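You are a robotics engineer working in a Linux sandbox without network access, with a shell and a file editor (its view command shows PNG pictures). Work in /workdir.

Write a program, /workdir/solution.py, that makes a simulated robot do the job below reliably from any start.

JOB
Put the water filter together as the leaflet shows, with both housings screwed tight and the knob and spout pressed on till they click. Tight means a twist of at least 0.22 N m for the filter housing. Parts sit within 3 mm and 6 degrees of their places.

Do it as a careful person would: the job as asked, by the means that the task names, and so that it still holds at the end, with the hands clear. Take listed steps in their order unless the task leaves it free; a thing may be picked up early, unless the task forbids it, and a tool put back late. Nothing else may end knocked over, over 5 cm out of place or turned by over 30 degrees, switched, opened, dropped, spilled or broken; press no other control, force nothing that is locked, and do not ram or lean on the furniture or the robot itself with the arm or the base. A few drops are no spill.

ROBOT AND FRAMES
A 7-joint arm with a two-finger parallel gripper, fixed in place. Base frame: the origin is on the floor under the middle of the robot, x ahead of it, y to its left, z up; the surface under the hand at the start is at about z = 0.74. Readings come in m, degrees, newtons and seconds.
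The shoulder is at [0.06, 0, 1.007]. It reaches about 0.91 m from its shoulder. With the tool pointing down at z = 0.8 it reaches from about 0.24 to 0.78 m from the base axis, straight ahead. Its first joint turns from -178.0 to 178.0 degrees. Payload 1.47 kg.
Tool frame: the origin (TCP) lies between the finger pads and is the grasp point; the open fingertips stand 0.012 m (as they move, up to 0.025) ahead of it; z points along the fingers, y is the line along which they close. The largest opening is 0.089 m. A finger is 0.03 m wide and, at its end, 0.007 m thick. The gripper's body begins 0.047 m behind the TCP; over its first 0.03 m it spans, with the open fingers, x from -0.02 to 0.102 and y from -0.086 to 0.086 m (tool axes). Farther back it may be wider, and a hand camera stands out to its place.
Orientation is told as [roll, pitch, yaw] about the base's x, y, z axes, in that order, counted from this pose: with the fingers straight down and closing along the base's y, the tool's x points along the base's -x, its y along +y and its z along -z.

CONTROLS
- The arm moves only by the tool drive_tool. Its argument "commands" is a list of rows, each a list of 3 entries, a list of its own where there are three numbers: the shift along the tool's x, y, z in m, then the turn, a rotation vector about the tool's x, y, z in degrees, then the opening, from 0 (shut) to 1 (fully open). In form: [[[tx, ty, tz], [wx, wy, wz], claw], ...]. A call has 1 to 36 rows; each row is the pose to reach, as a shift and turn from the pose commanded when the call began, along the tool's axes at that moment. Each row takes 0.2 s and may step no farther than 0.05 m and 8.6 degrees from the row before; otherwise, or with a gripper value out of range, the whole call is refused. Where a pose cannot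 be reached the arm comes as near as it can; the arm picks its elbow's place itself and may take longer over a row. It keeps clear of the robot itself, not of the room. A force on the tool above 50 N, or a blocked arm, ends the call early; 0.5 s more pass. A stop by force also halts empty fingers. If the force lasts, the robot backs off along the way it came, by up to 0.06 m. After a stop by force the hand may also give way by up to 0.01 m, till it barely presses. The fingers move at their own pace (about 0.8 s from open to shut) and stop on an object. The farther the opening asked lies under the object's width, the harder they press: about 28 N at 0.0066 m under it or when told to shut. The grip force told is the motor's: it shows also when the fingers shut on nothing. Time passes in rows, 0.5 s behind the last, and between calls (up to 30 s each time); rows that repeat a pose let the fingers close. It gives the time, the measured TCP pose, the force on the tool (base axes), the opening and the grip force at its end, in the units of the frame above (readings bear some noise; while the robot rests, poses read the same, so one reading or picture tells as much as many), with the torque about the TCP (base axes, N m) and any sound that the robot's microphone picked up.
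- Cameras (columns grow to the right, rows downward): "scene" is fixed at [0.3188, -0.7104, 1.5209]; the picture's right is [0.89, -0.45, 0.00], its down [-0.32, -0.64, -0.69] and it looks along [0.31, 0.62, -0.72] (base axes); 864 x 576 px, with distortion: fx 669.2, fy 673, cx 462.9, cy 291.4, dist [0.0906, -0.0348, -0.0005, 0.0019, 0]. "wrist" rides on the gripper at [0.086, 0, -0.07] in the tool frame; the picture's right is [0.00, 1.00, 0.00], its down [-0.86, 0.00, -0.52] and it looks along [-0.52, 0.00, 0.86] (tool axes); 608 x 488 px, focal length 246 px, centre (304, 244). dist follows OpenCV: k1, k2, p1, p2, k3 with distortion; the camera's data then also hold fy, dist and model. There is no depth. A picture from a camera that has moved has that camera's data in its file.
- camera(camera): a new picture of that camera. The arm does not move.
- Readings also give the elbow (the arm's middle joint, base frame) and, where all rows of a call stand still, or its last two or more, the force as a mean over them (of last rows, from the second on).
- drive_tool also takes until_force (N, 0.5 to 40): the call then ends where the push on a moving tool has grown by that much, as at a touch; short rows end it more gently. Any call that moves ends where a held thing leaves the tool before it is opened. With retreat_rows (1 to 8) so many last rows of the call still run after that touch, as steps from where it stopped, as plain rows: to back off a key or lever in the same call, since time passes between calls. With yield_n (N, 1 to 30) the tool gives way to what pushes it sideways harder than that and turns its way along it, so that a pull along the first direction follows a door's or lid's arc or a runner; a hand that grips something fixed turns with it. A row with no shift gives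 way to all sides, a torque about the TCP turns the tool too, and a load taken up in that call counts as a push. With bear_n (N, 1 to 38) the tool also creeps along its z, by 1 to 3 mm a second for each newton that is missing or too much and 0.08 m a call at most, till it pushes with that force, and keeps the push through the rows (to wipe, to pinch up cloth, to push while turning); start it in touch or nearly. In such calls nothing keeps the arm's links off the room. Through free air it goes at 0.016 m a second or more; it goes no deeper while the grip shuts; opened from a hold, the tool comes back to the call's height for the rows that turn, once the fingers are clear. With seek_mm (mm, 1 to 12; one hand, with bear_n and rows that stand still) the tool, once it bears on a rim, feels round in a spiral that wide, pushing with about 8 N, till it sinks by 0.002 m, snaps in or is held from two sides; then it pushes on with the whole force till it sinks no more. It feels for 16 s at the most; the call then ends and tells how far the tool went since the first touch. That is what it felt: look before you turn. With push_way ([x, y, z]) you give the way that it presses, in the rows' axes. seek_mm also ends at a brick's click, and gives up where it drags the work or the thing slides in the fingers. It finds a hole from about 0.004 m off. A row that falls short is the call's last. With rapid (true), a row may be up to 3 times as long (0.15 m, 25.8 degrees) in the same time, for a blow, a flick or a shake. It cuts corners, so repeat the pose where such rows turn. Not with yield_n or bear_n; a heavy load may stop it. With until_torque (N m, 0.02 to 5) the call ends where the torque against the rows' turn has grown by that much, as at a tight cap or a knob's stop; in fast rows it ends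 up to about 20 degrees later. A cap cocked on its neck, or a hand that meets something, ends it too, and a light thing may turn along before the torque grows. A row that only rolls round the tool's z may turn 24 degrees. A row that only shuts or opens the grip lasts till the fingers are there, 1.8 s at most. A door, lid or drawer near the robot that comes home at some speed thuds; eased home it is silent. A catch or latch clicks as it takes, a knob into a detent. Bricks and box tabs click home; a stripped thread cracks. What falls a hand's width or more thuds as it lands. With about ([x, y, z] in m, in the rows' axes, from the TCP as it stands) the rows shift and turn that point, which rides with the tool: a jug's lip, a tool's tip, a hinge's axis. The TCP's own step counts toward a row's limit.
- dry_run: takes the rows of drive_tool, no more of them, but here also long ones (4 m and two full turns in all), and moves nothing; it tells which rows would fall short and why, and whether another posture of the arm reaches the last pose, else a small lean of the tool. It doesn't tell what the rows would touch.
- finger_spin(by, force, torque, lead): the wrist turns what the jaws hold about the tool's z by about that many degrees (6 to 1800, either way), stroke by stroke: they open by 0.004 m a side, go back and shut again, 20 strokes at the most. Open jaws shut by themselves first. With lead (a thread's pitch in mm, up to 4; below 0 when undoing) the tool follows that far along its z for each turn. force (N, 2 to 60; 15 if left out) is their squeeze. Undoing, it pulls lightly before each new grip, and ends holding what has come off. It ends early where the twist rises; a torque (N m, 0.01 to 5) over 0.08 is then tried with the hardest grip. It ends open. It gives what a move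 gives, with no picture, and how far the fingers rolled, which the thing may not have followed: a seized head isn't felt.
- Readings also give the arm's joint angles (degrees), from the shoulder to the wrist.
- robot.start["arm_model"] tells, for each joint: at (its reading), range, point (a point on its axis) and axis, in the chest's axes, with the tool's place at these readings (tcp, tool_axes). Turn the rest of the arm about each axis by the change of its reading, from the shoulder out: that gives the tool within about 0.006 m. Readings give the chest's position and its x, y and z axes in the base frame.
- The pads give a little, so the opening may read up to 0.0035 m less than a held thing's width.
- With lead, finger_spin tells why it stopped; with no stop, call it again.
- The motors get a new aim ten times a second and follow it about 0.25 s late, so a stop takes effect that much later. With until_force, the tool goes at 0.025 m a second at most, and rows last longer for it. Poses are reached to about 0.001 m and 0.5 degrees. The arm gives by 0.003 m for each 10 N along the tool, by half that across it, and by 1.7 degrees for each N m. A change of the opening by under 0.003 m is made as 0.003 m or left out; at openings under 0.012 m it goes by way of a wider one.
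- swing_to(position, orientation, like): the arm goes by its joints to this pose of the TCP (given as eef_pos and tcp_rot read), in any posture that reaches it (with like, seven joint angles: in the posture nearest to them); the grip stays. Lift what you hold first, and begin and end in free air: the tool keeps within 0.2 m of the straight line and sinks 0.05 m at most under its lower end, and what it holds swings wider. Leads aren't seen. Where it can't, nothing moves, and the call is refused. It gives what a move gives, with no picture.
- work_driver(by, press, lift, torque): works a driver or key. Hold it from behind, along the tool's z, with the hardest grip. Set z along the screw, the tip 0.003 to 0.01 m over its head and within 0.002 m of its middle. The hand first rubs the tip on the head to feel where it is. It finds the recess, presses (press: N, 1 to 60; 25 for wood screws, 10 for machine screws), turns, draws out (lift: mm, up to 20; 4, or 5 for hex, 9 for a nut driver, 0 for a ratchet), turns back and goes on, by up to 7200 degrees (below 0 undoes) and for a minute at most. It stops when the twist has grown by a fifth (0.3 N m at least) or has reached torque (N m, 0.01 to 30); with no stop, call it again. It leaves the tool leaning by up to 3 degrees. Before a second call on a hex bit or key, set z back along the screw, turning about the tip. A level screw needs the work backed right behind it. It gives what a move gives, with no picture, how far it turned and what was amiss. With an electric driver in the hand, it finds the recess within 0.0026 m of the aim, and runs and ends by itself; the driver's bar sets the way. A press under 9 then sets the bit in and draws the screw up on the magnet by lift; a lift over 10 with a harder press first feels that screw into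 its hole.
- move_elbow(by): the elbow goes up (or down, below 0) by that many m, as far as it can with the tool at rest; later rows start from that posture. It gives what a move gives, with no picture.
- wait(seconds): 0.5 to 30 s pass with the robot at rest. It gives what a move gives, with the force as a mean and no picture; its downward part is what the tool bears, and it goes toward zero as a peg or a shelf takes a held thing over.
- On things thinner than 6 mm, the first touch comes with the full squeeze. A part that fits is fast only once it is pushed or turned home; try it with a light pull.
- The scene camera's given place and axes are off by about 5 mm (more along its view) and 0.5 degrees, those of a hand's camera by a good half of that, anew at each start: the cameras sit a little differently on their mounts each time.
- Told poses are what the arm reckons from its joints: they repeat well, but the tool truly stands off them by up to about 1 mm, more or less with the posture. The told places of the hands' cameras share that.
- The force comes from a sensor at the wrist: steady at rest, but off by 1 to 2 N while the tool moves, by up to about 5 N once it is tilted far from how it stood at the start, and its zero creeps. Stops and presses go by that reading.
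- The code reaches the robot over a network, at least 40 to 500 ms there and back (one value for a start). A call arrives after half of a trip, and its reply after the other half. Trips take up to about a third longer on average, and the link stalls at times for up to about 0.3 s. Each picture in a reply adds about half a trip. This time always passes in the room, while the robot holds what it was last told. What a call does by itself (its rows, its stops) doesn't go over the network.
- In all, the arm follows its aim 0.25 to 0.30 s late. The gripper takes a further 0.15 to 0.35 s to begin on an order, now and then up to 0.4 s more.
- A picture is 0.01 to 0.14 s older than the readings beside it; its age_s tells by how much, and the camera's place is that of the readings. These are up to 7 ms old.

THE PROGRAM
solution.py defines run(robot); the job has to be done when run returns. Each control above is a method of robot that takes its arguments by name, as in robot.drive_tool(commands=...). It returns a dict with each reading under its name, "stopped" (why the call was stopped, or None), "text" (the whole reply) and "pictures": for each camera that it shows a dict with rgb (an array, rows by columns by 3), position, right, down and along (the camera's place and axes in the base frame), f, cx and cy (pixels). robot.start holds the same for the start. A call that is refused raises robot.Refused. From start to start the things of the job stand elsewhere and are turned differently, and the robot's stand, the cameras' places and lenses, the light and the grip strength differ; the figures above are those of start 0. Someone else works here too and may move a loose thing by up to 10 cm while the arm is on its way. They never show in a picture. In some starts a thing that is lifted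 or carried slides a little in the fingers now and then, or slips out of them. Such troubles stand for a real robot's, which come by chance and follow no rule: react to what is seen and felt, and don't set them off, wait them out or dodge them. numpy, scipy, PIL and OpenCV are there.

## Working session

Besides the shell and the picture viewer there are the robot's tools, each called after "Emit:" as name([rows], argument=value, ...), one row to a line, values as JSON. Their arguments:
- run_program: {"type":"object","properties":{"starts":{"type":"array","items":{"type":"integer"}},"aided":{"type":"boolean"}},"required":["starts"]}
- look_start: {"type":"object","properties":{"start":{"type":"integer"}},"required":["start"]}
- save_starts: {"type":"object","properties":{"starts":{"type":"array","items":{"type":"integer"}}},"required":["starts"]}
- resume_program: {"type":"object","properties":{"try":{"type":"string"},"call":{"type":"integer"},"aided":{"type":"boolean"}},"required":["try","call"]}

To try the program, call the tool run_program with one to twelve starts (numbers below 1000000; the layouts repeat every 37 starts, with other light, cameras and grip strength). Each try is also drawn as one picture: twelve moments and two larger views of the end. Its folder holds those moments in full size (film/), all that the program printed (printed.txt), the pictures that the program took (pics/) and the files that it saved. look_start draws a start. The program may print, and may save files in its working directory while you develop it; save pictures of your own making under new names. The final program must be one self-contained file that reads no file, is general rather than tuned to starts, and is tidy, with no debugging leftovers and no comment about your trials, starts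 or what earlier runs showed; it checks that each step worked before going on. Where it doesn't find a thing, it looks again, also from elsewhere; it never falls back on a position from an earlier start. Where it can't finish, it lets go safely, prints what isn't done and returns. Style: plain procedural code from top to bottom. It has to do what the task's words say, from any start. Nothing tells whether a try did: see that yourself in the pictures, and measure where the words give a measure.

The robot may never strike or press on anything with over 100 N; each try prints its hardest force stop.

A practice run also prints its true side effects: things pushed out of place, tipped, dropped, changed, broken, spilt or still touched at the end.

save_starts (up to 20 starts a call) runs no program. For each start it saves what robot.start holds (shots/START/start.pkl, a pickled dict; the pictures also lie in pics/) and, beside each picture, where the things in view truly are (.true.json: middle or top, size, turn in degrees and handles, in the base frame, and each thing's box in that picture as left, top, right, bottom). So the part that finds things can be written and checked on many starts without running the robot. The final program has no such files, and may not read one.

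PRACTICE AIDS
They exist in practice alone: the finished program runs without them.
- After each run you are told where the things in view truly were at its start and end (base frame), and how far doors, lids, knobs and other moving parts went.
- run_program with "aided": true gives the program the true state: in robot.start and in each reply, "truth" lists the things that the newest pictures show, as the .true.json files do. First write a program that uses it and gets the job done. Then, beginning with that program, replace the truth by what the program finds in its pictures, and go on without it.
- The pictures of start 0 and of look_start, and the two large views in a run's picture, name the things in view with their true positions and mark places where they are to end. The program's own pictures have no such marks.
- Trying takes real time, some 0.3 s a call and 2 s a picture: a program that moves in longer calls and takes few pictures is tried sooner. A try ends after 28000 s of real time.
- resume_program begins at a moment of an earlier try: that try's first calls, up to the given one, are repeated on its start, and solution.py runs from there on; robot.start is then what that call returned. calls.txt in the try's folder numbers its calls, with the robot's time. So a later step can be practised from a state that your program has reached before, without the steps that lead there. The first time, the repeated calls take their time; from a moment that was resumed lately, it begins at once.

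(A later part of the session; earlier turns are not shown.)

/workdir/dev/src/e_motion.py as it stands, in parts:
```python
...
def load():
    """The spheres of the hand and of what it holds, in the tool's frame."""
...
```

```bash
    for name in KIND:
        for pose, score in search(name, views)[:1]:
            if score > 0.1:
                THINGS[name] = pose
    if "base" not in THINGS:
        raise Setback("the base is nowhere to be seen")
    close = calibrate(robot)
    for name in KIND:
        if name != "base" and not locate(name, views):
            locate(name, views + close)
    keep_track(views + close)


E
cat > dev/src/g_plan.py <<'E'
# ---------------------------------------------------------------- choosing grips

GRIP_ZONES = {"white cartridge": [(19, 0, 95)], "black cartridge": [(19, 0, 95)], "knob": [(15, 0, 21)],
              "housing": [(28, 0, 112), (16.2, 115, 134)], "spout": [(14, 16, 50), (4.3, 52, 127)]}
PAD_POINTS = np.array([(0, 16), (0, 7), (9, 7), (-9, 7)]) * MM
STAND_OFF = 0.06


def grips_of(kind):
    """The ways to hold a part, in groups of (width, opening, tool poses in the part's frame, costs).

    A ring is pinched by its wall; other parts are held across their axis, with the tool leaning in any way.
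    """
    if kind == "ring":
        pinch = shift(0, 0.0224, fingertip(0.011) + 0.003) @ frame(TOOL_DOWN) @ turn(Z, [0, 180])
        return [(0.011, 0.022, pinch, np.zeros(2))]
    groups = []
    for radius, low, high in np.multiply(GRIP_ZONES[kind], MM):
        tip = fingertip(2 * radius)
        spin, height, lean, pad, flip = (grid.ravel() for grid in np.meshgrid(
            np.arange(0, 360, 15) if kind == "spout" else [0],
            np.linspace(low + 0.008, high - 0.006, int((high - low) / 0.016) + 2),
            np.arange(0, 181, 10), range(len(PAD_POINTS)), [0, 180]))
        aside, depth = PAD_POINTS[pad].T
        grips = (turn(Z, spin) @ shift(z=height) @ turn(Y, lean) @ frame(TOOL_DOWN)
                 @ shift(-aside, 0, depth - tip) @ turn(Z, flip))
        axis = carry(inv(grips), np.arange(low, high, MM)[:, None] * UP)
        contact = ((np.abs(axis[..., 0]) < 0.014) & (np.abs(axis[..., 2] - tip + 0.017) < 0.016)).sum(1)
        cost = ramp(-contact, -26, -8) ** 2 + 0.15 * (depth < 0.01) + 40 * (height - MIDDLE[kind][2]) ** 2
        usable = contact >= 9
        groups += [(2 * radius, 2 * radius + margin, grips[usable], cost[usable] + extra)
                   for margin, extra in ((0.016, 0.0), (0.007, 0.8))]
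    return groups


def look_alikes(kind):
    """The turns after which a part is just as it was."""
    spins = turn(Z, [0] if kind == "spout" else np.arange(0, 360, 10))
    if kind.endswith("cartridge"):
        return np.concatenate([spins, spins @ nudge([0, 0, 0, np.pi, 0, 0], MIDDLE[kind])])
    return spins


def awkwardness(tools):
    """A cost for tool poses, infinite where they are out of reach."""
    tilt = angle_between(tools[..., :3, 2], -UP)
    outward = unit((tools[..., :3, 3] - SHOULDER) * [1, 1, 0])
    spare = spare_reach(tools)
    cost = 0.4 * (tilt / 60) ** 2 + 1.5 * tools[..., 2, 1] ** 2 + 0.5 * ramp(-spare, -0.04, 0)
    cost += 0.5 * np.maximum(-tools[..., 2, 0], 0) + 0.8 * np.maximum(-(tools[..., :3, 2] * outward).sum(-1), 0)
    cost += 0.1 * (1 + (tools[..., :3, 0] * outward).sum(-1)) * (tilt < 30)
    return np.where((spare > 0.004) & (tilt < 95), cost, np.inf)


def rate(tools, width, opening, solids, rise):
    """The cost of gripping or letting go at each tool pose, which is reached from behind or from above."""
    shut = hand_balls(width)
    spheres = np.vstack([hand_balls(opening), shut[shut[:, 2] > fingertip(width) - 0.006]])
    spheres[:, 3] += 0.004 * (spheres[:, 3] > 0.012)
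    cost = awkwardness(tools)
    gaps = np.where(np.isfinite(cost), 0.014, 0.0)
    stations = [(0, back) for back in np.linspace(0, STAND_OFF, 4)] + [(up, 0) for up in np.linspace(0, rise, 4)[1:]]
    for up, back in stations:
        alive = gaps > 0.0015
        if alive.any():
            poses = shift(z=up) @ tools[alive] @ shift(z=-back)
            gap = clearance(spheres, poses, solids, 0.014) * (spare_reach(poses) > 0.004)
            gaps[alive] = np.minimum(gaps[alive], gap)
    return np.where(gaps > 0.0015, cost + 1.2 * ramp(-gaps, -0.014, 0) ** 3, np.inf)


def fits_round(kind, grips, width, opening):
    """Whether the hand can come to these grips and shut there without striking the part itself."""
    fine = np.ones(len(grips), bool)
    for gape, back, needed in ((width, 0, -0.001), (opening, 0, 0.002), (opening, 0.015, 0.002), (opening, 0.03, 0.002)):
        spheres = hand_balls(gape)
        points = carry(grips[fine] @ shift(z=-back), spheres[:, :3])
        fine[fine] = (distance(SHAPES[kind], points, 0.022) - spheres[:, 3]).min(-1) > needed
    return fine


def pinned(name):
    """The things that lie on a part, so that it cannot be lifted."""
    points = carry(shift(z=np.arange(0.004, 0.04, 0.003)), points_of(name))
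    return [other for other in THINGS if other != name and KIND[other] not in LEVEL
            and (distance(solids_of(other), points) - BALLS[KIND[name]][:, 3]).min() < -0.0018]


def best_places(aim, grips, width, opening, solids):
    """The cost of putting a part down at each of the aim's poses with each grip."""
    tools = aim["poses"][:, None] @ grips
    return rate(tools, width, opening, solids, aim["rise"]) + aim["costs"][:, None]


def place_posture(aim, tool, solids):
    return posture_for([shift(z=aim["rise"]) @ tool, tool, tool @ shift(z=-STAND_OFF)], solids)


def plan_pick(name, aim):
    """The best way to pick a part up so that it can be put down at the aim, or None."""
    kind, solids = KIND[name], obstacles(name)
    poses = THINGS[name] @ look_alikes(kind)
    options = []
    for width, opening, grips, costs in grips_of(kind):
        outlook = (awkwardness(aim["poses"][:, None] @ grips) + aim["costs"][:, None]).min(0)
        grips, costs, outlook = (values[np.isfinite(outlook)] for values in (grips, costs, outlook))
        picks = rate(poses[:, None] @ grips, width, opening, solids, 0.04) + costs
        usable = np.flatnonzero(np.isfinite(picks).any(0))
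        usable = usable[fits_round(kind, grips[usable], width, opening)]
        for index in usable:
            options.append((picks[:, index].min() + outlook[index], width, opening, grips[index], picks[:, index]))
    best = dict(cost=np.inf)
    for least, width, opening, grip, picks in sorted(options, key=lambda option: option[0])[:400]:
        if least >= best["cost"]:
            break
        places = best_places(aim, grip[None], width, opening, solids)[:, 0]
        goals = (i for i in np.argsort(places)[:6] if picks.min() + places[i] < best["cost"])
        goal = next((i for i in goals if place_posture(aim, aim["poses"][i] @ grip, solids) is not None), None)
        for index in np.argsort(picks)[:6 if goal is not None else 0]:
            tool = poses[index] @ grip
            if picks[index] + places[goal] < best["cost"]:
                joints = posture_for([tool @ shift(z=-STAND_OFF), tool, shift(z=0.04) @ tool], solids)
                if joints is not None and find_route(joints):
                    best = dict(cost=picks[index] + places[goal], width=width, opening=opening,
                                grip=grip, tool=tool, joints=joints)
    return best if "tool" in best else None


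def plan_place(aims):
    """The first of the aims where the held part can be put down, as (aim, pose of the part, joint angles)."""
    grip, solids = inv(STATE["held"][1]), obstacles()
    for aim in aims:
        costs = best_places(aim, grip[None], *STATE["grip"], solids)[:, 0]
        costs += 0.1 * norm(aim["poses"][:, :3, :3] @ grip[:3, :3] - tool_now()[:3, :3], axis=(1, 2))
        for index in np.argsort(costs)[:np.isfinite(costs).sum()]:
            joints = place_posture(aim, aim["poses"][index] @ grip, solids)
            if joints is not None and find_route(joints):
                return aim, aim["poses"][index], joints
    raise Setback("no place for the held part")


def spare_aims(name, near):
    """Aims on a free spot of the table, from which the part is easy to take anew: upright first, then lying."""
    kind = KIND[name]
    reach, azimuth = (grid.ravel() for grid in np.meshgrid(np.arange(0.36, 0.62, 0.02), np.arange(-70, 71, 2.0)))
    spots = carry(shift(*SHOULDER[:2], STATE["table"]) @ turn(Z, azimuth) @ shift(reach), np.zeros(3))
    room = distance(obstacles(name), spots + 0.01 * UP, 0.2)
    cost = 3 * ramp(-room, -0.17, -0.03) + 4 * ramp(-on_table(spots), -0.14, -0.02) + norm(spots - near, axis=1)
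    spot = spots[np.argmin(cost + 3 * np.abs(reach - 0.5))]
    aims = []
    for pose in rest_poses(kind)[:1 if kind == "spout" else 2]:
        upright = pose[2, 2] > 0.5
        sides = pose @ turn(Z, [0] if upright else [0, 180] if kind == "spout" else [90, 270])
        poses = (shift(*spot) @ turn(Z, np.arange(0, 360, 15))[:, None] @ sides).reshape(-1, 4, 4)
        costs = 0.5 + 0.5 * poses[:, :3, 2] @ unit((spot - SHOULDER) * [1, 1, 0])
        aims.append(dict(poses=poses, costs=costs, rise=0.04, sink=0.0, seat=False))
    return aims


E
cat > dev/src/h_handle.py <<'E'
# ---------------------------------------------------------------- picking up and putting down

def gap_between(pose, other, point):
    """How far apart two poses are, as the shift of a point of theirs in mm and the turn in degrees."""
    step = difference(pose, other, carry(other, point))
    return norm(step[:3]) / MM, np.degrees(norm(step[3:]))


def still_holding():
    return opening_now() > max(STATE["grip"][0] - 0.005, 0.003)


def pick(robot, name, plan):
    """Takes a part with the planned grip, after a last look at it, and lifts it."""
    kind, noted = KIND[name], THINGS[name]
    jaws(robot, plan["opening"])
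    travel(robot, plan["joints"])
    view = look(robot)
    pose, met = fit(name, [view], noted, (1, 1, 0.1, 0.1, 0.1, 0.5), windows=(5, 3, 2, 2))
    score, shown = agreement(name, [view], [evidence(name, view, 1)], pose)
    if shown > 0.3 and (score < 0.15 or met < 0.25 or gap_between(pose, noted, MIDDLE[kind])[0] > 3):
        raise Setback(f"the {name} is no longer where it was")
    tool = pose @ inv(noted) @ plan["tool"] if met > 0.4 else plan["tool"]
    move(robot, tool @ shift(z=0.005 - STAND_OFF))
    if feel(robot, tool, 5, 0.005, dwell=2):
        move(robot, STATE["aim"] @ shift(z=-0.002), dwell=1)
        if norm(tool_now()[:3, 3] - tool[:3, 3]) > 0.005:
            raise Setback(f"the hand met something on its way to the {name}")
    elif kind == "ring" and feel(robot, tool @ shift(z=0.0055), 3, 0.0005, dwell=2):
        move(robot, STATE["aim"] @ shift(z=-0.0012), dwell=1)
    in_hand = inv(tool_now()) @ tool @ inv(plan["grip"])
    STATE["grip"] = (plan["width"], plan["opening"])
    if abs(jaws(robot, 0) - plan["width"]) > 0.005:
        raise Setback(f"the fingers missed the {name}")
    STATE["held"] = (name, shift(z=in_hand[2, 3] - inv(plan["grip"])[2, 3]) @ inv(plan["grip"]))
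    del THINGS[name]
    if feel(robot, shift(z=0.04) @ STATE["aim"], 12, 0.005):
        raise Setback(f"the {name} is caught")


def check_hold(robot):
    """Measures how the held part sits in the fingers."""
    name, in_hand = STATE["held"]
    view = look(robot)
    if not still_holding():
        raise Setback(f"the {name} has left the fingers")
    tool, votes = view["tool"], [evidence(name, view)]
    slack = (3, 1, 2, 4, 4, 3) if KIND[name] == "ring" else (5, 0.3, 5, 0.3, 8, 0.3)
    results = [fit(name, [view], tool @ in_hand, slack, tool[:3, :3], windows=(8, 5, 3, 2, 2, 2))]
    if results[0][1] < 0.5:
        steps = np.array([(x, 0, z, 0, np.radians(a), 0) for x in np.arange(-0.018, 0.02, 0.003)
                          for z in np.arange(-0.018, 0.02, 0.003) for a in range(-40, 41, 4)])
        slid = tool @ nudge(steps, np.array([0, 0, 0.01])) @ in_hand
        order = np.argsort(norm(steps * [3, 0, 3, 0, 0.1, 0], axis=1) - agreement(name, [view], votes, slid)[0])
        results += [fit(name, [view], slid[index], slack, tool[:3, :3], windows=(12, 8, 5, 3, 2, 2, 2))
                    for index in order[[0, 3, 10, 30]]]
    pose, met = max(results, key=lambda result: result[1])
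    if met > 0.25:
        STATE["held"] = (name, inv(tool) @ pose)


def lower(robot, aim, tool):
    """Lowers the held part by feel, and tries a little to each side where it comes to rest on a rim."""
    spiral = [(0, 0)] + [(radius * np.cos(angle), radius * np.sin(angle)) for radius, count in ((0.0012, 6), (0.0025, 10))
                         for angle in np.arange(count) * 2 * np.pi / count]
    bottom = shift(z=-aim["sink"]) @ tool
    move(robot, shift(z=aim["rise"] - 0.004) @ tool, 0.005, dwell=1)
    for x, y in spiral if aim["seat"] else spiral[:1]:
        height = STATE["aim"][2, 3] - bottom[2, 3]
        move(robot, shift(x, y, height) @ bottom)
        if height < 0.035 or not feel(robot, shift(x, y, 0.025) @ bottom, 4, 0.005):
            feel(robot, shift(x, y, -0.006) @ bottom, 4, 0.0015, dwell=2)
        if not aim["seat"] or tool_now()[2, 3] - bottom[2, 3] < aim["leeway"]:
            return
        move(robot, shift(z=0.004) @ STATE["aim"], dwell=1)
        rest(robot)
    move(robot, shift(z=aim["rise"]) @ tool, 0.01)
    raise Setback("the part does not go in")


def let_go(robot, opening):
    """Opens the fingers and draws the hand back."""
    if STATE["held"]:
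        name, in_hand = STATE["held"]
        THINGS[name], STATE["held"] = tool_now() @ in_hand, None
    jaws(robot, opening)
    move(robot, STATE["aim"] @ shift(z=-STAND_OFF), 0.01)


def put_down(robot, aims):
    """Carries the held part to the first of the aims that its grip allows, and leaves it there."""
    name = STATE["held"][0]
    check_hold(robot)
    for _ in range(4):
        aim, pose, joints = plan_place(aims)
        travel(robot, joints)
        check_hold(robot)
        tool = pose @ inv(STATE["held"][1])
        apart, turned = gap_between(shift(z=aim["rise"]) @ tool, tool_now(), np.zeros(3))
        if apart < 4 and turned < 4:
            lower(robot, aim, tool)
            let_go(robot, 0.016 if KIND[name] == "ring" else STATE["grip"][1])
            return
    raise Setback(f"the {name} does not stay put in the fingers")


def hover(robot, tools, opening):
    """Goes to the stand-off of the handiest of some tool poses, and gives that pose."""
    jaws(robot, opening)
    for tool in tools[np.argsort(awkwardness(tools))]:
        joints = posture_for([tool @ shift(z=-0.035), tool], obstacles())
        if joints is not None and find_route(joints):
            travel(robot, joints)
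            return tool
    raise Setback("no way to the part")


def press(robot, tools, point, socket):
    """Presses on point with the shut fingertips, towards socket, harder and harder; tells whether it clicked."""
    tool = hover(robot, tools, 0)
    rest(robot)
    move(robot, shift(z=0.008) @ tool, 0.01, dwell=1)
    idle, clicks = rest(robot), STATE["clicks"]
    if not feel(robot, shift(z=-0.008) @ tool, 3, 0.001, dwell=2):
        raise Setback("the fingertips met nothing to press on")
    way = unit(point - socket)
    for force in (8, 12, 16, 20, 24, 28, 32, 36, 40, 43, 46, 47):
        if STATE["clicks"] == clicks:
            push(robot, force * way, point, idle)
    for force in (10, 2):
        push(robot, force * way, point, idle)
    move(robot, shift(z=0.035) @ tool, 0.005)
    return STATE["clicks"] > clicks


def withdraw(robot):
    """After a setback: lets go of what is not safely held, and takes the hand into free air."""
    rest(robot)
    if STATE["held"] and not still_holding():
        STATE["held"] = None
    if not STATE["held"] and STATE["claw"] == 0:
        jaws(robot, opening_now() + 0.008)
    tool, spheres, solids = tool_now(), load(), obstacles()
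    if clearance(spheres, tool, solids) < 0.02:
        ways = [shift(z=0.05) @ tool, tool @ shift(z=-0.05), shift(z=0.035) @ tool @ shift(z=-0.035)]
        room = [sum(clearance(spheres, tool + (way - tool) * share, solids) for share in (0.2, 0.5, 1))
                - (spare_reach(way) < 0) for way in ways]
        feel(robot, ways[np.argmax(room)], 15, 0.005)


E
cat > dev/src/i_job.py <<'E'
# ---------------------------------------------------------------- the job

def seat_pose(spot, height):
    """A pose on the base, in mm from its top; a spout's hook points to the base's front there."""
    return THINGS["base"] @ shift(*np.multiply(spot + (BASE_TOP + height,), MM)) @ turn(Z, 180)


def off_seat(name, seat):
    """How far a part stands to the side of a seat and above it, in mm, and by how many degrees it leans."""
    offset = (carry(THINGS[name], MIDDLE[KIND[name]] * UP) - carry(seat, MIDDLE[KIND[name]] * UP)) / MM
    return norm(offset[:2]), offset[2], angle_between(THINGS[name][:3, 2], seat[:3, 2])


def is_at(name, seat, aside, above, lean):
    offset = off_seat(name, seat)
    return offset[0] < aside and -3 < offset[1] < above and offset[2] < lean


def seat_aim(name, seat):
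    """The aim that brings a part to its seat, turned in any way that keeps it clear of the others."""
    kind = KIND[name]
    above, sink, rise, leeway = APPROACH[kind.split()[-1]]
    yaws = np.arange(-180, 180, 15)
    poses = shift(z=above) @ seat @ turn(Z, yaws)
    costs = np.zeros(len(yaws))
    if kind == "spout":
        room = clearance(BALLS[kind], poses, obstacles(name, "base"))
        costs = np.where(room > 0.008, 0.3 * np.abs(yaws) / 180, np.inf)
    return dict(poses=poses, costs=costs, rise=rise, sink=sink, leeway=leeway, seat=True)


def from_above(point, ahead):
    """Upright tool poses, turned in all ways, that have point that far ahead of the TCP."""
    return shift(*point) @ turn(Z, np.arange(0, 360, 15)) @ frame(TOOL_DOWN) @ shift(z=-ahead)


def bring(robot, name, seat):
    """Takes a part one step nearer to its seat: onto it, or to where it can be gripped better."""
    near = carry(THINGS["base"], (-0.2, 0, 0))
    if not STATE["held"]:
        aims = [seat_aim(name, seat)] + spare_aims(name, near)
        blocking = pinned(name)
        plan = None if blocking else next(filter(None, (plan_pick(name, aim) for aim in aims)), None)
        if plan is None:
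            loose = [other for other in THINGS if other != name and KIND[other] not in LEVEL
                     and other not in STATE["fitted"]]
            loose.sort(key=lambda other: distance(solids_of(other), points_of(name), 0.2).min())
            return set_aside(robot, [other for other in loose if other in blocking] + loose[:3])
        pick(robot, name, plan)
    put_down(robot, [seat_aim(name, seat)] + spare_aims(name, near))


def set_aside(robot, names):
    """Moves the first of some parts that can be gripped to a free spot."""
    for name in names:
        inspect(robot, name)
        aims = spare_aims(name, middle_of(name))
        plan = None if pinned(name) else next(filter(None, (plan_pick(name, aim) for aim in aims)), None)
        if plan:
            pick(robot, name, plan)
            return put_down(robot, aims)
    raise Setback("no grip can be found")


def finish_ring(robot, name, seat):
    return is_at(name, seat, 2.5, 2.2, 4)


def finish_cartridge(robot, name, seat):
    return is_at(name, seat, 2.5, 2.2, 4)


def finish_housing(robot, name, seat):
    """Screws a housing down by its top till the twist tells that it is tight."""
    top = carry(seat, (0, 0, 0.134 + off_seat(name, seat)[1] * MM))
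    tool = hover(robot, from_above(top, 0.0075), 0.05)
    rest(robot)
    if feel(robot, tool, 5, 0.004, dwell=2):
        raise Setback("the hand met something over the housing")
    tight = False
    for _ in range(4):
        if not tight:
            reply = note(robot.finger_spin(by=540, force=15, torque=TIGHT, lead=3))
            tight = "torque asked for" in (reply["stopped"] or "")
    rest(robot)
    let_go(robot, 0.05)
    inspect(robot, name, [seat])
    return tight and is_at(name, seat, 2.5, 2.5, 4)


def finish_knob(robot, name, seat):
    top = carry(seat, (0, 0, 0.023))
    if press(robot, from_above(top, fingertip(0)), top, seat[:3, 3]):
        CLICKED.add(name)
    inspect(robot, name, [seat])
    return name in CLICKED and is_at(name, seat, 2.5, 2.5, 5)


def finish_spout(robot, name, seat):
    """Turns the spout by its hook till it points to the front, and then presses it home."""
    crown = np.array([0.026, 0, 0.1545])
    across = shift(*crown) @ turn(Z, [0, 180]) @ frame(TOOL_DOWN)
    yaw = wrap(heading(THINGS[name][:3, 0]) - heading(seat[:3, 0]))
    if abs(yaw) > 2.5 and name not in CLICKED:
        yaws = np.linspace(yaw - 360 * (yaw < -90) * -1, 0, int(abs(yaw) / 4) + 3)
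        path = (seat @ turn(Z, yaws))[:, None] @ across @ shift(z=-0.009)
        side = np.argmin(awkwardness(path).sum(0))
        tool = hover(robot, path[:1, side], 0.036)
        rest(robot)
        if feel(robot, tool, 5, 0.004, dwell=2) or not 0.004 < jaws(robot, 0) < 0.014:
            raise Setback("the fingers missed the spout's hook")
        for part in np.array_split(path[1:, side], len(path) // 30 + 1):
            drive(robot, np.concatenate([part, part[-1:], part[-1:]]))
        let_go(robot, 0.03)
        THINGS[name] = seat
    elif name not in CLICKED and press(robot, THINGS[name] @ shift(z=0) @ across @ shift(z=-fingertip(0)), carry(seat, crown), seat[:3, 3]):
        CLICKED.add(name)
    inspect(robot, name, [seat])
    yaw = wrap(heading(THINGS[name][:3, 0]) - heading(seat[:3, 0]))
    return name in CLICKED and is_at(name, seat, 2.5, 2.5, 4) and abs(yaw) < 5


TIGHT = 0.3
CLICKED = set()
APPROACH = dict(ring=(0.034, 0.0065, 0.02, 0.01), cartridge=(0.0, 0.0, 0.045, 0.008), housing=(0.009, 0.0, 0.125, 0.008),
                knob=(0.002, 0.0, 0.035, 0.007), spout=(0.002, 0.0, 0.04, 0.007))
STEPS = [("ring", OUTER_BOSS, 0, (2.5, 2.2, 4), finish_ring),
         ("ring", INNER_BOSS, 0, (2.5, 2.2, 4), finish_ring),
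         ("white cartridge", OUTER_BOSS, 14.5, (2.5, 2.2, 4), finish_cartridge),
         ("black cartridge", INNER_BOSS, 14.5, (2.5, 2.2, 4), finish_cartridge),
         ("housing", OUTER_BOSS, 4, (5, 14, 6), finish_housing),
         ("housing", INNER_BOSS, 4, (5, 14, 6), finish_housing),
         ("knob", STEM, 0, (3, 7, 10), finish_knob),
         ("spout", SPOUT_HOLE, -15.5, (12, 7, 9), finish_spout)]


def do_step(robot, kind, spot, height, placed, finish):
    """Brings a part of this kind to its seat and makes it fast; tells whether that worked."""
    seat = seat_pose(spot, height)
    for _ in range(12):
        try:
            names = [name for name in KIND if KIND[name] == kind and name not in STATE["fitted"]]
            name = min(names, key=lambda name: norm(middle_of(name) - seat[:3, 3]) if name in THINGS else 9)
            if STATE["held"] and STATE["held"][0] not in names:
                put_down(robot, spare_aims(STATE["held"][0], tool_now()[:3, 3]))
            if STATE["held"]:
                name = STATE["held"][0]
            else:
                inspect(robot, name, [seat])
            if STATE["held"] or not is_at(name, seat, *placed):
                bring(robot, name, seat)
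            elif finish(robot, name, seat):
                THINGS[name] = seat
                STATE["fitted"].add(name)
                return True
        except (Setback, robot.Refused) as setback:
            print(f"{kind}: {setback}")
            recover(robot)
    return False


def recover(robot):
    for _ in range(2):
        try:
            return withdraw(robot)
        except (Setback, robot.Refused) as setback:
            print(f"drawing back: {setback}")


def run(robot):
    note(robot.start)
    STATE["aim"] = tool_now()
    survey(robot, *SWEEPS[0])
    for step in STEPS:
        if not do_step(robot, *step):
            print("not done:", step[0])
            break
    overview(robot, [heading(THINGS["base"][:3, 3])], 0.5)
E
cat > dev/z_debug.py <<'E'


# ======================================================= DEBUG (not part of the final program)
import pickle,time,types,traceback,functools
np.set_printoptions(precision=4,suppress=True,linewidth=220)
LOG=[];DBG=dict(calls=0,truth=None,cache={})
def snapshot(): return dict(things={k:v.copy() for k,v in THINGS.items()},state={k:(set(v) if isinstance(v,set) else v) for k,v in STATE.items() if k!='reading'})
def say(*a): print(f"[{DBG['calls']}]",*a)
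def spy(robot):
    ns=types.SimpleNamespace(start=robot.start,Refused=robot.Refused)
    def wrapf(n):
        def f(**kw):
            try: r=getattr(robot,n)(**kw)
            except robot.Refused as e: say('    REFUSED',n,str(e)[:200]);raise
            DBG['calls']+=1
            if n=='camera':
                DBG['truth']=r.get('truth')
                LOG.append(dict(pic={k:v for k,v in r['pictures'][kw['camera']].items() if k!='rgb'},truth=r.get('truth'),r={k:v for k,v in STATE['reading'].items() if k not in('pictures','text')},call=DBG['calls'],ctx=DBG.get('ctx'),**snapshot()))
            else:
                ex={k:v for k,v in r.items() if k in('heard','fingers rolled','the tool went since the first touch') or k.startswith('out of')}
                if (r['stopped'] or ex): say(f"    {n} {(r['stopped'] or '')[:70].replace('the force on the tool changed by as much as','dF')} {str(ex)[:150] if ex else ''} z={r['eef_pos'][2]} F={r['force']} w={r['width']}")
            return r
        return f
    for n in('swing_to','drive_tool','wait','camera','finger_spin','dry_run'): setattr(ns,n,wrapf(n))
    return ns
CENTRE=dict(spout=(0.0213,0,0.0785),housing=(0,0,0.067),knob=(0,0,0.011))
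def true_error(name,pose):
    k=KIND[name].split()[0];T=DBG['truth'] or []
    m=carry(pose,CENTRE.get(k,MIDDLE[KIND[name]]))
    c=[(np.array(t['centre'])-m,t) for t in T if k in t['name']]
    if not c: return ''
    d,t=min(c,key=lambda x:norm(x[0]));return f"err {np.round(-d*1e3,1)} true tilt {t['tilt']} yaw {t['yaw']}"
def describe(name,pose): return f"{name} at {carry(pose,MIDDLE[KIND[name]])} tilt {angle_between(pose[:3,2],UP):.1f} {true_error(name,pose)}"
def dump(): pickle.dump(LOG,open('log.pkl','wb'))
def trace(fn,after=None,before=None,ctx=False):
    g=globals()[fn]
    def f(*a,**k):
        t0=time.process_time();old=DBG.get('ctx')
        if ctx: DBG['ctx']=(fn,)+tuple(x for x in a if isinstance(x,str))
        b=before(*a,**k) if before else None
        try: r=g(*a,**k)
        finally: DBG['ctx']=old
        if after: after(r,b,time.process_time()-t0,*a,**k)
        return r
    globals()[fn]=f
def tinfo(T): return f"tilt {angle_between(T[:3,2],-UP):.0f} yz {T[2,1]:.2f} xz {T[2,0]:.2f} spare {spare_reach(T):.3f}"
def instrument():
    def a_fit(r,b,t,*a,**k): DBG['met']=r[1]
    trace('fit',a_fit)
    trace('survey',lambda r,b,t,*a:say(f'survey {t:.0f}s missing',missing(),'base',THINGS['base'][:3,3],round(heading(THINGS['base'][:3,0]),1)),ctx=True)
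    trace('inspect',lambda r,b,t,robot,n,*a:say(f'inspect {t:.0f}s',describe(n,THINGS[n])),ctx=True)
    trace('find_missing',None,lambda robot,n:n not in THINGS and say('find_missing',n,missing()),ctx=True)
    def a_track(r,b,t,*a):
        for n,p in b.items():
            if n not in THINGS: say('  track: lost',n)
            elif norm(middle_of(n)-p)>0.004: say('  track: moved',np.round(norm(middle_of(n)-p)*1e3),describe(n,THINGS[n]))
    trace('keep_track',a_track,lambda *a:{n:middle_of(n) for n in THINGS})
    trace('plan_pick',lambda r,b,t,n,aim:say(f"plan {n} seat={aim['seat']} {t:.0f}s",r and f"cost {r['cost']:.2f} w {r['width']:.3f}/{r['opening']:.3f} lean {angle_between(r['grip'][:3,2],-UP):.0f} tcp {r['grip'][:3,3]*1e3} "+tinfo(r['tool'])))
    trace('pick',lambda r,b,t,robot,n,p:say(f"picked met {DBG['met']:.2f} w {opening_now()} dz {(STATE['held'][1]@p['grip'])[2,3]*1e3:.1f}"),ctx=True)
    def a_hold(r,b,t,robot):
        n,h=STATE['held'];say(f"hold met {DBG['met']:.2f} w {opening_now()} d",np.round(difference(h,b,np.zeros(3))*[1e3,1e3,1e3,57.3,57.3,57.3],1),true_error(n,tool_now()@h))
    trace('check_hold',a_hold,lambda robot:STATE['held'][1],ctx=True)
    trace('plan_place',lambda r,b,t,aims:say(f"place seat={r[0]['seat']} {t:.0f}s",tinfo(r[1]@inv(STATE['held'][1]))))
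    trace('lower',lambda r,b,t,robot,aim,tool:say('lowered',np.round((tool_now()[:3,3]-tool[:3,3])*1e3+[0,0,aim['sink']*1e3],1),'F',STATE['reading']['force']))
    trace('push',lambda r,b,t,robot,force,*a:DBG.setdefault('push',[]).append((round(norm(force)),np.round(r.get('mean force',r['force'])).tolist())))
    trace('press',lambda r,b,t,*a:say('press',r,DBG.pop('push',[])[-4:]))
    trace('is_at',lambda r,b,t,n,seat,*a:off_seat(n,seat)[0]<30 and say('  is_at',r,np.round(off_seat(n,seat),1),round(wrap(heading(THINGS[n][:3,0])-heading(seat[:3,0])),1) if n=='spout' else ''))
    trace('do_step',lambda r,b,t,robot,k,*a:say('=====',k,r,f"t={STATE['reading']['time_s']:.0f}"))
if 'OFFLINE' not in globals():
    instrument();_run=run
    def run(robot):
        try: _run(spy(robot))
        except Exception: traceback.print_exc(file=__import__('sys').stdout)
        finally: dump();print('cpu',round(time.process_time()),'pics',len(LOG))
E
cat > dev/lib.py <<'E'
import sys,glob,os
OFFLINE=True
for _f in sorted(glob.glob('/workdir/dev/src/[a-y]_*.py'))+['/workdir/dev/z_debug.py']: exec(compile(open(_f).read(),_f,'exec'))
def tool_of(r): return frame(Rotation.from_euler('xyz',r['tcp_rot'],degrees=True).as_matrix()@TOOL_DOWN,r['eef_pos'])
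def load_log(run):
    L=pickle.load(open(f'/workdir/runs/{run}/log.pkl','rb'))
    for l in L: l['file']=f"/workdir/runs/{run}/pics/{l['call']:03d}_wrist.png"
    return L
def rgb_of(l): return cv2.imread(l['file'])[...,::-1].copy()
def view_of(l):
    rgb=rgb_of(l);return dict(make_view(dict(l['pic'],rgb=rgb),tool_of(l['r']),max(0,l['r']['width'])),rgb=rgb)
def restore(l):
    THINGS.clear();THINGS.update({k:v.copy() for k,v in l['things'].items()});STATE.update(l['state']);STATE['reading']=l['r'];DBG['truth']=l['truth']
def at_call(L,c): return min(L,key=lambda l:abs(l['call']-c))
def overlay(view,name,pose,size=300,half=None):
    cam=view['tool']@STATE['camera'];so=place(SHAPES[KIND[name]],pose);P,_=edges_of(so,cam[:3,3]);P=P[~hidden(so+view['hand']+obstacles(name),cam[:3,3],P)]
    uv=project(view,P) if len(P) else project(view,pose[None,:3,3]);uc=np.clip(uv,0,[608,488]);c=(uc.min(0)+uc.max(0))/2;h=half or min(304,max(np.ptp(uc,axis=0).max()/2+10,25));s=size/2/h
    a=cv2.warpAffine(view['rgb'],np.array([[s,0,size/2-s*c[0]],[0,s,size/2-s*c[1]]]),(size,size),flags=cv2.INTER_CUBIC)
    for u in (uv-c)*s+size/2: cv2.circle(a,tuple(np.rint(u*16).clip(-1e6,1e6).astype(int).tolist()),14,(255,0,255),-1,cv2.LINE_AA,4)
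    return a
def sheet(ims,cols=6,f='/tmp/a.png'):
    ims=list(ims)
    while len(ims)%cols and len(ims)>cols: ims.append(ims[0]*0)
    cv2.imwrite(f,np.vstack([np.hstack(ims[i:i+cols]) for i in range(0,len(ims),cols)])[...,::-1])
E
cat > dev/build.sh <<'E'
cd /workdir; cat dev/src/[a-y]_*.py dev/z_debug.py $1 > solution.py; python3 -c "import solution" && echo built
E
cat > /tmp/t3.py <<'E'
exec(open('/workdir/dev/lib.py').read());instrument()
for run in ('016_start0','016_start5','016_start18','016_start21'):
    L=load_log(run);restore(L[-1]);print(run)
    for n in list(KIND)[2:]:
        ls=[l for l in L if l.get('for')==n];V=[view_of(l) for l in ls];p=middle_of(n)
        if not locate(n,V,p,0.15): print('not found',n)
    for kind,spot,h,_,_ in STEPS:
        n=[n for n in KIND if KIND[n]==kind and n not in STATE['fitted']][0];seat=seat_pose(spot,h)
        if n not in THINGS: continue
        if pinned(n): print('pinned',pinned(n))
        for aim in [seat_aim(n,seat)]+spare_aims(n,seat[:3,3]):
            if plan_pick(n,aim): break
        THINGS[n]=seat;STATE['fitted'].add(n)
E
python3 /tmp/t3.py
```

```text
016_start0[ WARN:0@0.346] global loadsave.cpp:275 findDecoder imread_('/workdir/runs/016_start0/pics/051_wrist.png'): can't open/read file: check file path/integrity
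Traceback (most recent call last):
  File "/tmp/t3.py", line 5, in <module>
    ls=[l for l in L if l.get('for')==n];V=[view_of(l) for l in ls];p=middle_of(n)
                                            ~~~~~~~^^^
  File "<string>", line 11, in view_of
  File "<string>", line 9, in rgb_of
TypeError: 'NoneType' object is not subscriptable
```

```bash
cd /workdir; ls runs/016_start0/pics/*.png | xargs -n1 basename | tr '\n' ' '; python3 - <<'E'
import pickle,cv2,numpy as np,glob
L=pickle.load(open('runs/016_start0/log.pkl','rb'));print([l['call'] for l in L])
a=cv2.imdecode(L[0]['pic']['rgb'],1);b=cv2.imread('runs/016_start0/pics/003_wrist.png')[...,::-1];print(np.abs(a.astype(int)-b).max())
E
```

```text
000_scene.png 000_wrist.png 003_wrist.png 007_wrist.png 010_wrist.png 014_wrist.png 020_wrist.png 028_wrist.png 033_wrist.png 039_wrist.png 044_wrist.png 050_wrist.png 054_wrist.png 059_wrist.png 063_wrist.png 068_wrist.png 074_wrist.png 081_wrist.png 086_wrist.png 090_wrist.png 096_wrist.png 103_wrist.png 109_wrist.png 115_wrist.png 120_wrist.png 126_wrist.png 132_wrist.png 136_wrist.png 141_wrist.png 145_wrist.png 149_wrist.png 155_wrist.png 161_wrist.png 165_wrist.png 171_wrist.png 176_wrist.png 180_wrist.png 185_wrist.png 191_wrist.png 197_wrist.png 204_wrist.png 210_wrist.png 215_wrist.png 218_wrist.png [3, 6, 9, 12, 17, 23, 27, 32, 36, 41, 44, 48, 51, 55, 60, 66, 70, 74, 79, 85, 90, 95, 100, 105, 110, 114, 118, 122, 125, 131, 136, 140, 145, 149, 153, 158, 163, 169, 175, 180, 185, 188]
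0
```

```bash
cd /workdir; sed -n 4,24p runs/016_start0/calls.txt | tr '\n' ';'; python3 - <<'E'
s=open('dev/lib.py').read()
s=s.replace('''    for l in L: l['file']=f"/workdir/runs/{run}/pics/{l['call']:03d}_wrist.png"''','''    F=sorted((f for f in glob.glob(f'/workdir/runs/{run}/pics/*_wrist.png') if '/000_' not in f),key=lambda f:int(os.path.basename(f).split('_')[0]))
    for l,f in zip(L,F[-len(L):]): l['file']=f;l['n']=int(os.path.basename(f).split('_')[0])''')
open('dev/lib.py','w').write(s)
E
python3 /tmp/t3.py
```

```text
4 6.3 s swing_to;5 7.4 s wait;6 7.5 s camera;7 9.9 s swing_to;8 11.0 s wait;9 11.1 s camera;10 12.6 s swing_to;11 13.7 s wait;12 13.9 s camera;13 27.0 s swing_to;14 29.8 s swing_to;15 30.7 s swing_to;16 31.8 s wait;17 31.9 s camera;18 34.0 s swing_to;19 36.6 s swing_to;20 38.4 s swing_to;21 40.3 s swing_to;22 41.4 s wait;23 41.5 s camera;24 45.2 s swing_to;016_start0
[0] plan first ring seat=True 0s cost 1.13 w 0.011/0.022 lean 0 tcp [ 0.     22.4    27.8465] tilt 0 yz 0.00 xz 0.00 spare 0.091
[0] plan second ring seat=True 0s cost 1.13 w 0.011/0.022 lean 0 tcp [ 0.     22.4    27.8465] tilt 0 yz 0.00 xz 0.00 spare 0.041
[0] plan white cartridge seat=True 3s cost 0.01 w 0.038/0.054 lean 0 tcp [ 0.      0.     70.0413] tilt 0 yz -0.00 xz 0.00 spare 0.264
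[0] plan black cartridge seat=True 1s cost 0.20 w 0.038/0.054 lean 30 tcp [ 4.0206  0.     55.4639] tilt 30 yz -0.00 xz 0.50 spare 0.057
[0] plan first housing seat=True 1s cost 0.93 w 0.056/0.072 lean 80 tcp [ 5.4873  0.     57.9676] tilt 10 yz 0.00 xz -0.17 spare 0.244
[0] plan second housing seat=True 2s cost 0.96 w 0.056/0.072 lean 60 tcp [12.6197  0.     76.536 ] tilt 30 yz 0.00 xz -0.50 spare 0.065
[0] plan knob seat=True 1s cost 1.14 w 0.030/0.046 lean 10 tcp [-5.8019  0.     33.9247] tilt 10 yz 0.00 xz -0.17 spare 0.052
[0] plan spout seat=True 1s cost 2.07 w 0.009/0.025 lean 80 tcp [ 0.     19.0499 78.6202] tilt 14 yz 0.05 xz -0.23 spare 0.023
016_start5
[0] plan first ring seat=True 0s cost 1.11 w 0.011/0.022 lean 0 tcp [ 0.     22.4    27.8465] tilt 0 yz 0.00 xz 0.00 spare 0.164
[0] plan second ring seat=True 0s cost 1.10 w 0.011/0.022 lean 0 tcp [ 0.     22.4    27.8465] tilt 0 yz 0.00 xz 0.00 spare 0.205
[0] plan white cartridge seat=True 1s cost 0.20 w 0.038/0.054 lean 30 tcp [ 4.0206  0.     55.4639] tilt 30 yz -0.00 xz 0.50 spare 0.078
[0] plan black cartridge seat=True 3s cost 0.01 w 0.038/0.054 lean 0 tcp [ 0.      0.     70.0413] tilt 0 yz 0.00 xz -0.00 spare 0.254
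[0] plan first housing seat=True 0s cost 1.14 w 0.056/0.072 lean 90 tcp [ 5.572  0.    57.   ] tilt 0 yz 0.00 xz -0.00 spare 0.050
[0] plan second housing seat=True 1s cost 1.10 w 0.056/0.072 lean 90 tcp [ 5.572  0.    57.   ] tilt 0 yz 0.00 xz -0.00 spare 0.074
[0] plan knob seat=True 0s cost 1.35 w 0.030/0.046 lean 40 tcp [ 4.4378  0.     34.2903] tilt 40 yz -0.00 xz 0.64 spare 0.110
[0] plan spout seat=True 1s cost 1.73 w 0.009/0.025 lean 90 tcp [ 0.     17.7568 72.2   ] tilt 4 yz 0.00 xz -0.06 spare 0.326
016_start18
[0] plan first ring seat=True 0s cost 1.13 w 0.011/0.022 lean 0 tcp [ 0.     22.4    27.8465] tilt 0 yz 0.00 xz 0.00 spare 0.241
[0] plan second ring seat=True 0s cost 1.10 w 0.011/0.022 lean 0 tcp [ 0.     22.4    27.8465] tilt 0 yz 0.00 xz -0.00 spare 0.232
[0] plan white cartridge seat=True 1s cost 0.20 w 0.038/0.054 lean 30 tcp [ 4.0206  0.     55.4639] tilt 30 yz -0.00 xz 0.50 spare 0.040
[0] plan black cartridge seat=True 2s cost 0.01 w 0.038/0.054 lean 0 tcp [ 0.      0.     70.0413] tilt 0 yz 0.00 xz -0.00 spare 0.063
[0] plan first housing seat=True 0s cost 2.43 w 0.032/0.048 lean 90 tcp [ 17.4847   0.     132.    ] tilt 30 yz -0.50 xz -0.00 spare 0.007
[0] plan second housing seat=True 1s cost 1.57 w 0.056/0.072 lean 80 tcp [15.9134  0.     99.6671] tilt 22 yz 0.34 xz -0.16 spare 0.161
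[0] plan knob seat=True 1s cost 0.96 w 0.030/0.046 lean 0 tcp [ 9.      0.     32.6297] tilt 0 yz -0.00 xz 0.00 spare 0.077
[0] plan spout seat=True 1s cost 1.70 w 0.009/0.025 lean 90 tcp [ -0.     -17.7568  69.    ] tilt 4 yz -0.05 xz -0.04 spare 0.250
016_start21
not found spout
[0] plan first ring seat=True 0s cost 1.15 w 0.011/0.022 lean 0 tcp [ 0.     22.4    27.8465] tilt 0 yz 0.00 xz 0.00 spare 0.106
[0] plan second ring seat=True 0s cost 0.68 w 0.011/0.022 lean 0 tcp [ 0.     22.4    27.8465] tilt 11 yz -0.19 xz 0.00 spare 0.050
[0] plan white cartridge seat=True 3s cost 0.01 w 0.038/0.054 lean 0 tcp [ 0.      0.     70.0413] tilt 0 yz 0.00 xz 0.00 spare 0.228
[0] plan black cartridge seat=True 1s cost 0.02 w 0.038/0.054 lean 0 tcp [ 0.      0.     70.0413] tilt 0 yz -0.00 xz -0.00 spare 0.073
[0] plan first housing seat=True 1s cost 0.96 w 0.056/0.072 lean 60 tcp [12.6197  0.     76.536 ] tilt 30 yz 0.00 xz -0.50 spare 0.154
[0] plan second housing seat=True 0s cost 1.08 w 0.056/0.072 lean 80 tcp [ 5.4873  0.     57.9676] tilt 10 yz 0.00 xz -0.17 spare 0.046
[0] plan knob seat=True 1s cost 0.96 w 0.030/0.046 lean 0 tcp [-9.      0.     32.6297] tilt 0 yz -0.00 xz -0.00 spare 0.184
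```

```bash
cd /workdir; sed -i 's/+ 0.15 \* (depth < 0.01) + 40/+ 0.15 * (depth < 0.01) + 15 * np.abs(aside) + 40/' dev/src/g_plan.py; bash dev/build.sh
```

```text
built
```

Emit:
run_program(starts=[0,5], aided=true)

```text
start 0: the program ran to its end; ended at 1269 s after 724 calls; force stops 2, the hardest at 51 N; side effects: none; picture: runs/017_start0/film.png
truly, at the start (base frame, m): sealing ring middle [0.59, -0.345, 0.754], turned -90.0 degrees; white filter cartridge middle [0.515, -0.017, 0.787], turned 167.0 degrees; sealing ring middle [0.59, -0.435, 0.754], turned -90.0 degrees; black filter cartridge middle [0.803, -0.045, 0.787], turned 32.0 degrees; filter housing middle [0.764, 0.11, 0.768], turned 89.0 degrees; filter housing middle [0.531, 0.176, 0.768], turned -22.0 degrees; spout middle [0.767, -0.08, 0.751], turned -67.0 degrees; tap knob middle [0.736, -0.208, 0.751], turned 24.0 degrees
truly, at the end (base frame, m): sealing ring middle [0.64, -0.008, 0.77], turned -85.0 degrees; white filter cartridge middle [0.64, -0.008, 0.83], turned 166.0 degrees; sealing ring middle [0.64, -0.096, 0.77], turned -95.0 degrees; black filter cartridge middle [0.64, -0.095, 0.83], turned 82.0 degrees; filter housing middle [0.64, -0.008, 0.839], turned 92.0 degrees; filter housing middle [0.64, -0.096, 0.839], turned -102.0 degrees; spout middle [0.637, -0.164, 0.831], turned -96.0 degrees; tap knob middle [0.622, -0.21, 0.779], turned 28.0 degrees
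, 1.2]
[484] find_missing spout ['rack', 'spout']
[512]     REFUSED swing_to it found no way there; nothing moved
spout: it found no way there; nothing moved
[513] find_missing spout ['spout']
[540]     REFUSED swing_to it found no way there; nothing moved
spout: it found no way there; nothing moved
[541] find_missing spout ['spout']
[564] inspect 2s spout at [ 0.6626 -0.1109  0.7453] tilt 91.5 err [ 28.6  44.8 -87.2] true tilt 0 yaw -117.0
[564] plan spout seat=True 1s None
[564] plan spout seat=False 2s None
spout: no grip can be found
[575] inspect 2s spout at [ 0.6634 -0.1094  0.7468] tilt 91.1 err [ 29.4  46.4 -85.7] true tilt 0 yaw -117.0
[575] plan spout seat=True 1s None
[575] plan spout seat=False 2s None
spout: no grip can be found
[579]     swing_to the force on the tool passed its limit at 51 N (the readings are from   z=0.9098 F=[0.8, -0.1, 3.0] w=0.0889
spout: the force on the tool passed its limit at 51 N (the readings are from after the stop); the commanded pose is now the measured one
[591]   track: lost rack
[591] inspect 1s spout at [ 0.6634 -0.1085  0.7489] tilt 93.1 err [ 31.4  55.3 -83.5] true tilt 0 yaw -95.0
[591] plan spout seat=True 1s None
[591] plan spout seat=False 2s None
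spout: no grip can be found
[596]     swing_to the force on the tool passed its limit at 50 N (the readings are from  {'heard': 'snap'} z=0.9052 F=[0.7, -1.1, 4.0] w=0.0893
spout: the force on the tool passed its limit at 50 N (the readings are from after the stop); the commanded pose is now the measured one
[625] inspect 2s spout at [ 0.6314 -0.163   0.8323] tilt 0.5 err [-0.7  0.5  1.7] true tilt 0 yaw -96.0
[625]   is_at True [0.5 2.3 0.5] -5.9
spout: no way to the part
[640] inspect 1s spout at [ 0.6313 -0.1624  0.8315] tilt 0.7 err [-0.7  0.9  0.9] true tilt 0 yaw -96.0
[640]   is_at True [0.5 1.4 0.7] -8.3
[661] inspect 1s spout at [ 0.6312 -0.1629  0.8314] tilt 0.7 err [-0.9  0.6  0.8] true tilt 0 yaw -96.0
[670] inspect 1s spout at [ 0.6314 -0.1639  0.8316] tilt 0.8 err [-0.7 -0.2  1.1] true tilt 0 yaw -96.0
[670]   is_at True [0.3 1.8 0.8] -4.2
[690] inspect 1s spout at [ 0.6314 -0.1632  0.8309] tilt 0.4 err [-0.6  0.3  0.4] true tilt 0 yaw -96.0
[699] inspect 1s spout at [ 0.6311 -0.1634  0.8318] tilt 0.8 err [-0.9  0.2  1.3] true tilt 0 yaw -96.0
[699]   is_at True [0.6 1.9 0.8] -5.4
[718] inspect 1s spout at [ 0.6314 -0.1626  0.8312] tilt 0.8 err [-0.7  0.8  0.7] true tilt 0 yaw -96.0
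[718] ===== spout False t=1264
not done: spout
cpu 92 pics 124

start 5: the program ran to its end; ended at 1066 s after 592 calls; force stops 0; side effects: none; picture: runs/017_start5/film.png
truly, at the start (base frame, m): sealing ring middle [0.539, -0.201, 0.754], turned -90.0 degrees; white filter cartridge middle [0.63, 0.441, 0.787], turned -48.0 degrees; sealing ring middle [0.54, -0.285, 0.754], turned -90.0 degrees; black filter cartridge middle [0.517, 0.089, 0.787], turned -128.0 degrees; filter housing middle [0.714, -0.001, 0.768], turned -105.0 degrees; filter housing middle [0.656, 0.329, 0.768], turned 179.0 degrees; spout middle [0.47, -0.093, 0.751], turned -93.0 degrees; tap knob middle [0.795, -0.146, 0.751], turned 158.0 degrees
truly, at the end (base frame, m): sealing ring middle [0.59, 0.142, 0.77], turned -86.0 degrees; white filter cartridge middle [0.589, 0.142, 0.83], turned -58.0 degrees; sealing ring middle [0.59, 0.054, 0.77], turned -95.0 degrees; black filter cartridge middle [0.589, 0.054, 0.83], turned -123.0 degrees; filter housing middle [0.59, 0.054, 0.839], turned -118.0 degrees; filter housing middle [0.59, 0.142, 0.839], turned -178.0 degrees; spout middle [0.587, -0.016, 0.831], turned -90.0 degrees; tap knob middle [0.572, -0.06, 0.779], turned 164.0 degrees
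1 -0.0974  0.7509] tilt 92.8 err [-0.  -1.5  0.1] true tilt 94 yaw -93.0
[460] plan spout seat=True 1s cost 1.62 w 0.009/0.025 lean 90 tcp [ 0.     17.7568 72.2   ] tilt 4 yz 0.04 xz -0.05 spare 0.315
[471] picked met 0.65 w 0.0089 dz 0.4
[473] hold met 0.35 w 0.0089 d [ 0.   0.2  0.   0.  -1.4  0.1] err [ 0.  -0.4 -0.6] true tilt 94 yaw -92.0
[473] place seat=True 0s tilt 91 yz 0.00 xz 1.00 spare 0.070
[479] hold met 0.24 w 0.0089 d [ 0.9 -0.3  1.1  0.  -3.  -0.2] err [-0.9  1.6  1. ] true tilt 1 yaw -94.0
[483]     drive_tool stopped in row 10: dF was ask  z=0.8398 F=[0.7, 2.3, 1.8] w=0.0089
[487]     drive_tool stopped in row 6: dF was aske  z=0.8393 F=[0.5, 2.3, 1.7] w=0.0089
[491]     drive_tool stopped in row 5: dF was aske  z=0.8398 F=[0.4, 2.3, 2.2] w=0.0089
[495]     drive_tool stopped in row 6: dF was aske  z=0.8398 F=[1.0, 2.4, 2.0] w=0.0089
[499]     drive_tool stopped in row 6: dF was aske  z=0.8396 F=[0.6, 2.3, 1.9] w=0.0089
[503]     drive_tool stopped in row 15: dF was ask  z=0.8268 F=[1.8, 2.7, 0.1] w=0.0089
[503] lowered [-0.2 -0.5  1.3] F [1.8, 2.7, 0.1]
[515]   track: moved 5.0 block at [ 0.6749 -0.1804  0.7518] tilt 0.0 
[515] inspect 1s spout at [ 0.5814 -0.0137  0.8334] tilt 0.9 err [0.4 0.7 1.8] true tilt 0 yaw -94.0
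[515]   is_at True [0.5 3.2 0.9] -6.4
[536]   track: moved 6.0 block at [ 0.6804 -0.1802  0.7518] tilt 0.0 
[536] inspect 1s spout at [ 0.5807 -0.0167  0.8339] tilt 1.0 err [-1.3 -0.8  2.4] true tilt 0 yaw -90.0
[545] inspect 1s spout at [ 0.5809 -0.0175  0.8338] tilt 1.2 err [-1.1 -1.4  2.3] true tilt 0 yaw -90.0
[545]   is_at True [1.  3.9 1.2] 0.6
[553]     drive_tool stopped in row 13: dF was ask  z=0.933 F=[-0.3, 0.3, 0.8] w=0.0
[559]     drive_tool  {'heard': 'snap'} z=0.9308 F=[-4.6, 0.5, 27.1] w=0.0
[562] press True [(24, [-5.0, 0.0, 23.0]), (28, [-4.0, 1.0, 27.0]), (10, [-1.0, 0.0, 13.0]), (2, [0.0, -0.0, 4.0])]
[571] inspect 1s spout at [ 0.5809 -0.0164  0.8327] tilt 1.3 err [-1.1 -0.4  2.3] true tilt 0 yaw -90.0
[571]   is_at False [0.8 2.9 1.3] -0.5
[578]   track: moved 5.0 block at [ 0.6757 -0.1803  0.7518] tilt 0.0 
[578] inspect 1s spout at [ 0.5822 -0.0171  0.8314] tilt 0.1 err [ 0.2 -0.9  0.8] true tilt 0 yaw -90.0
[578]   is_at True [0.5 1.  0.1] 1.2
[588]   track: moved 5.0 block at [ 0.6808 -0.1803  0.7518] tilt 0.0 
[588] inspect 1s spout at [ 0.5818 -0.0162  0.832 ] tilt 0.4 err [-0.2 -0.1  1.4] true tilt 0 yaw -90.0
[588]   is_at True [0.6 1.7 0.4] 0.5
[588] ===== spout True t=1060
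cpu 68 pics 89
```

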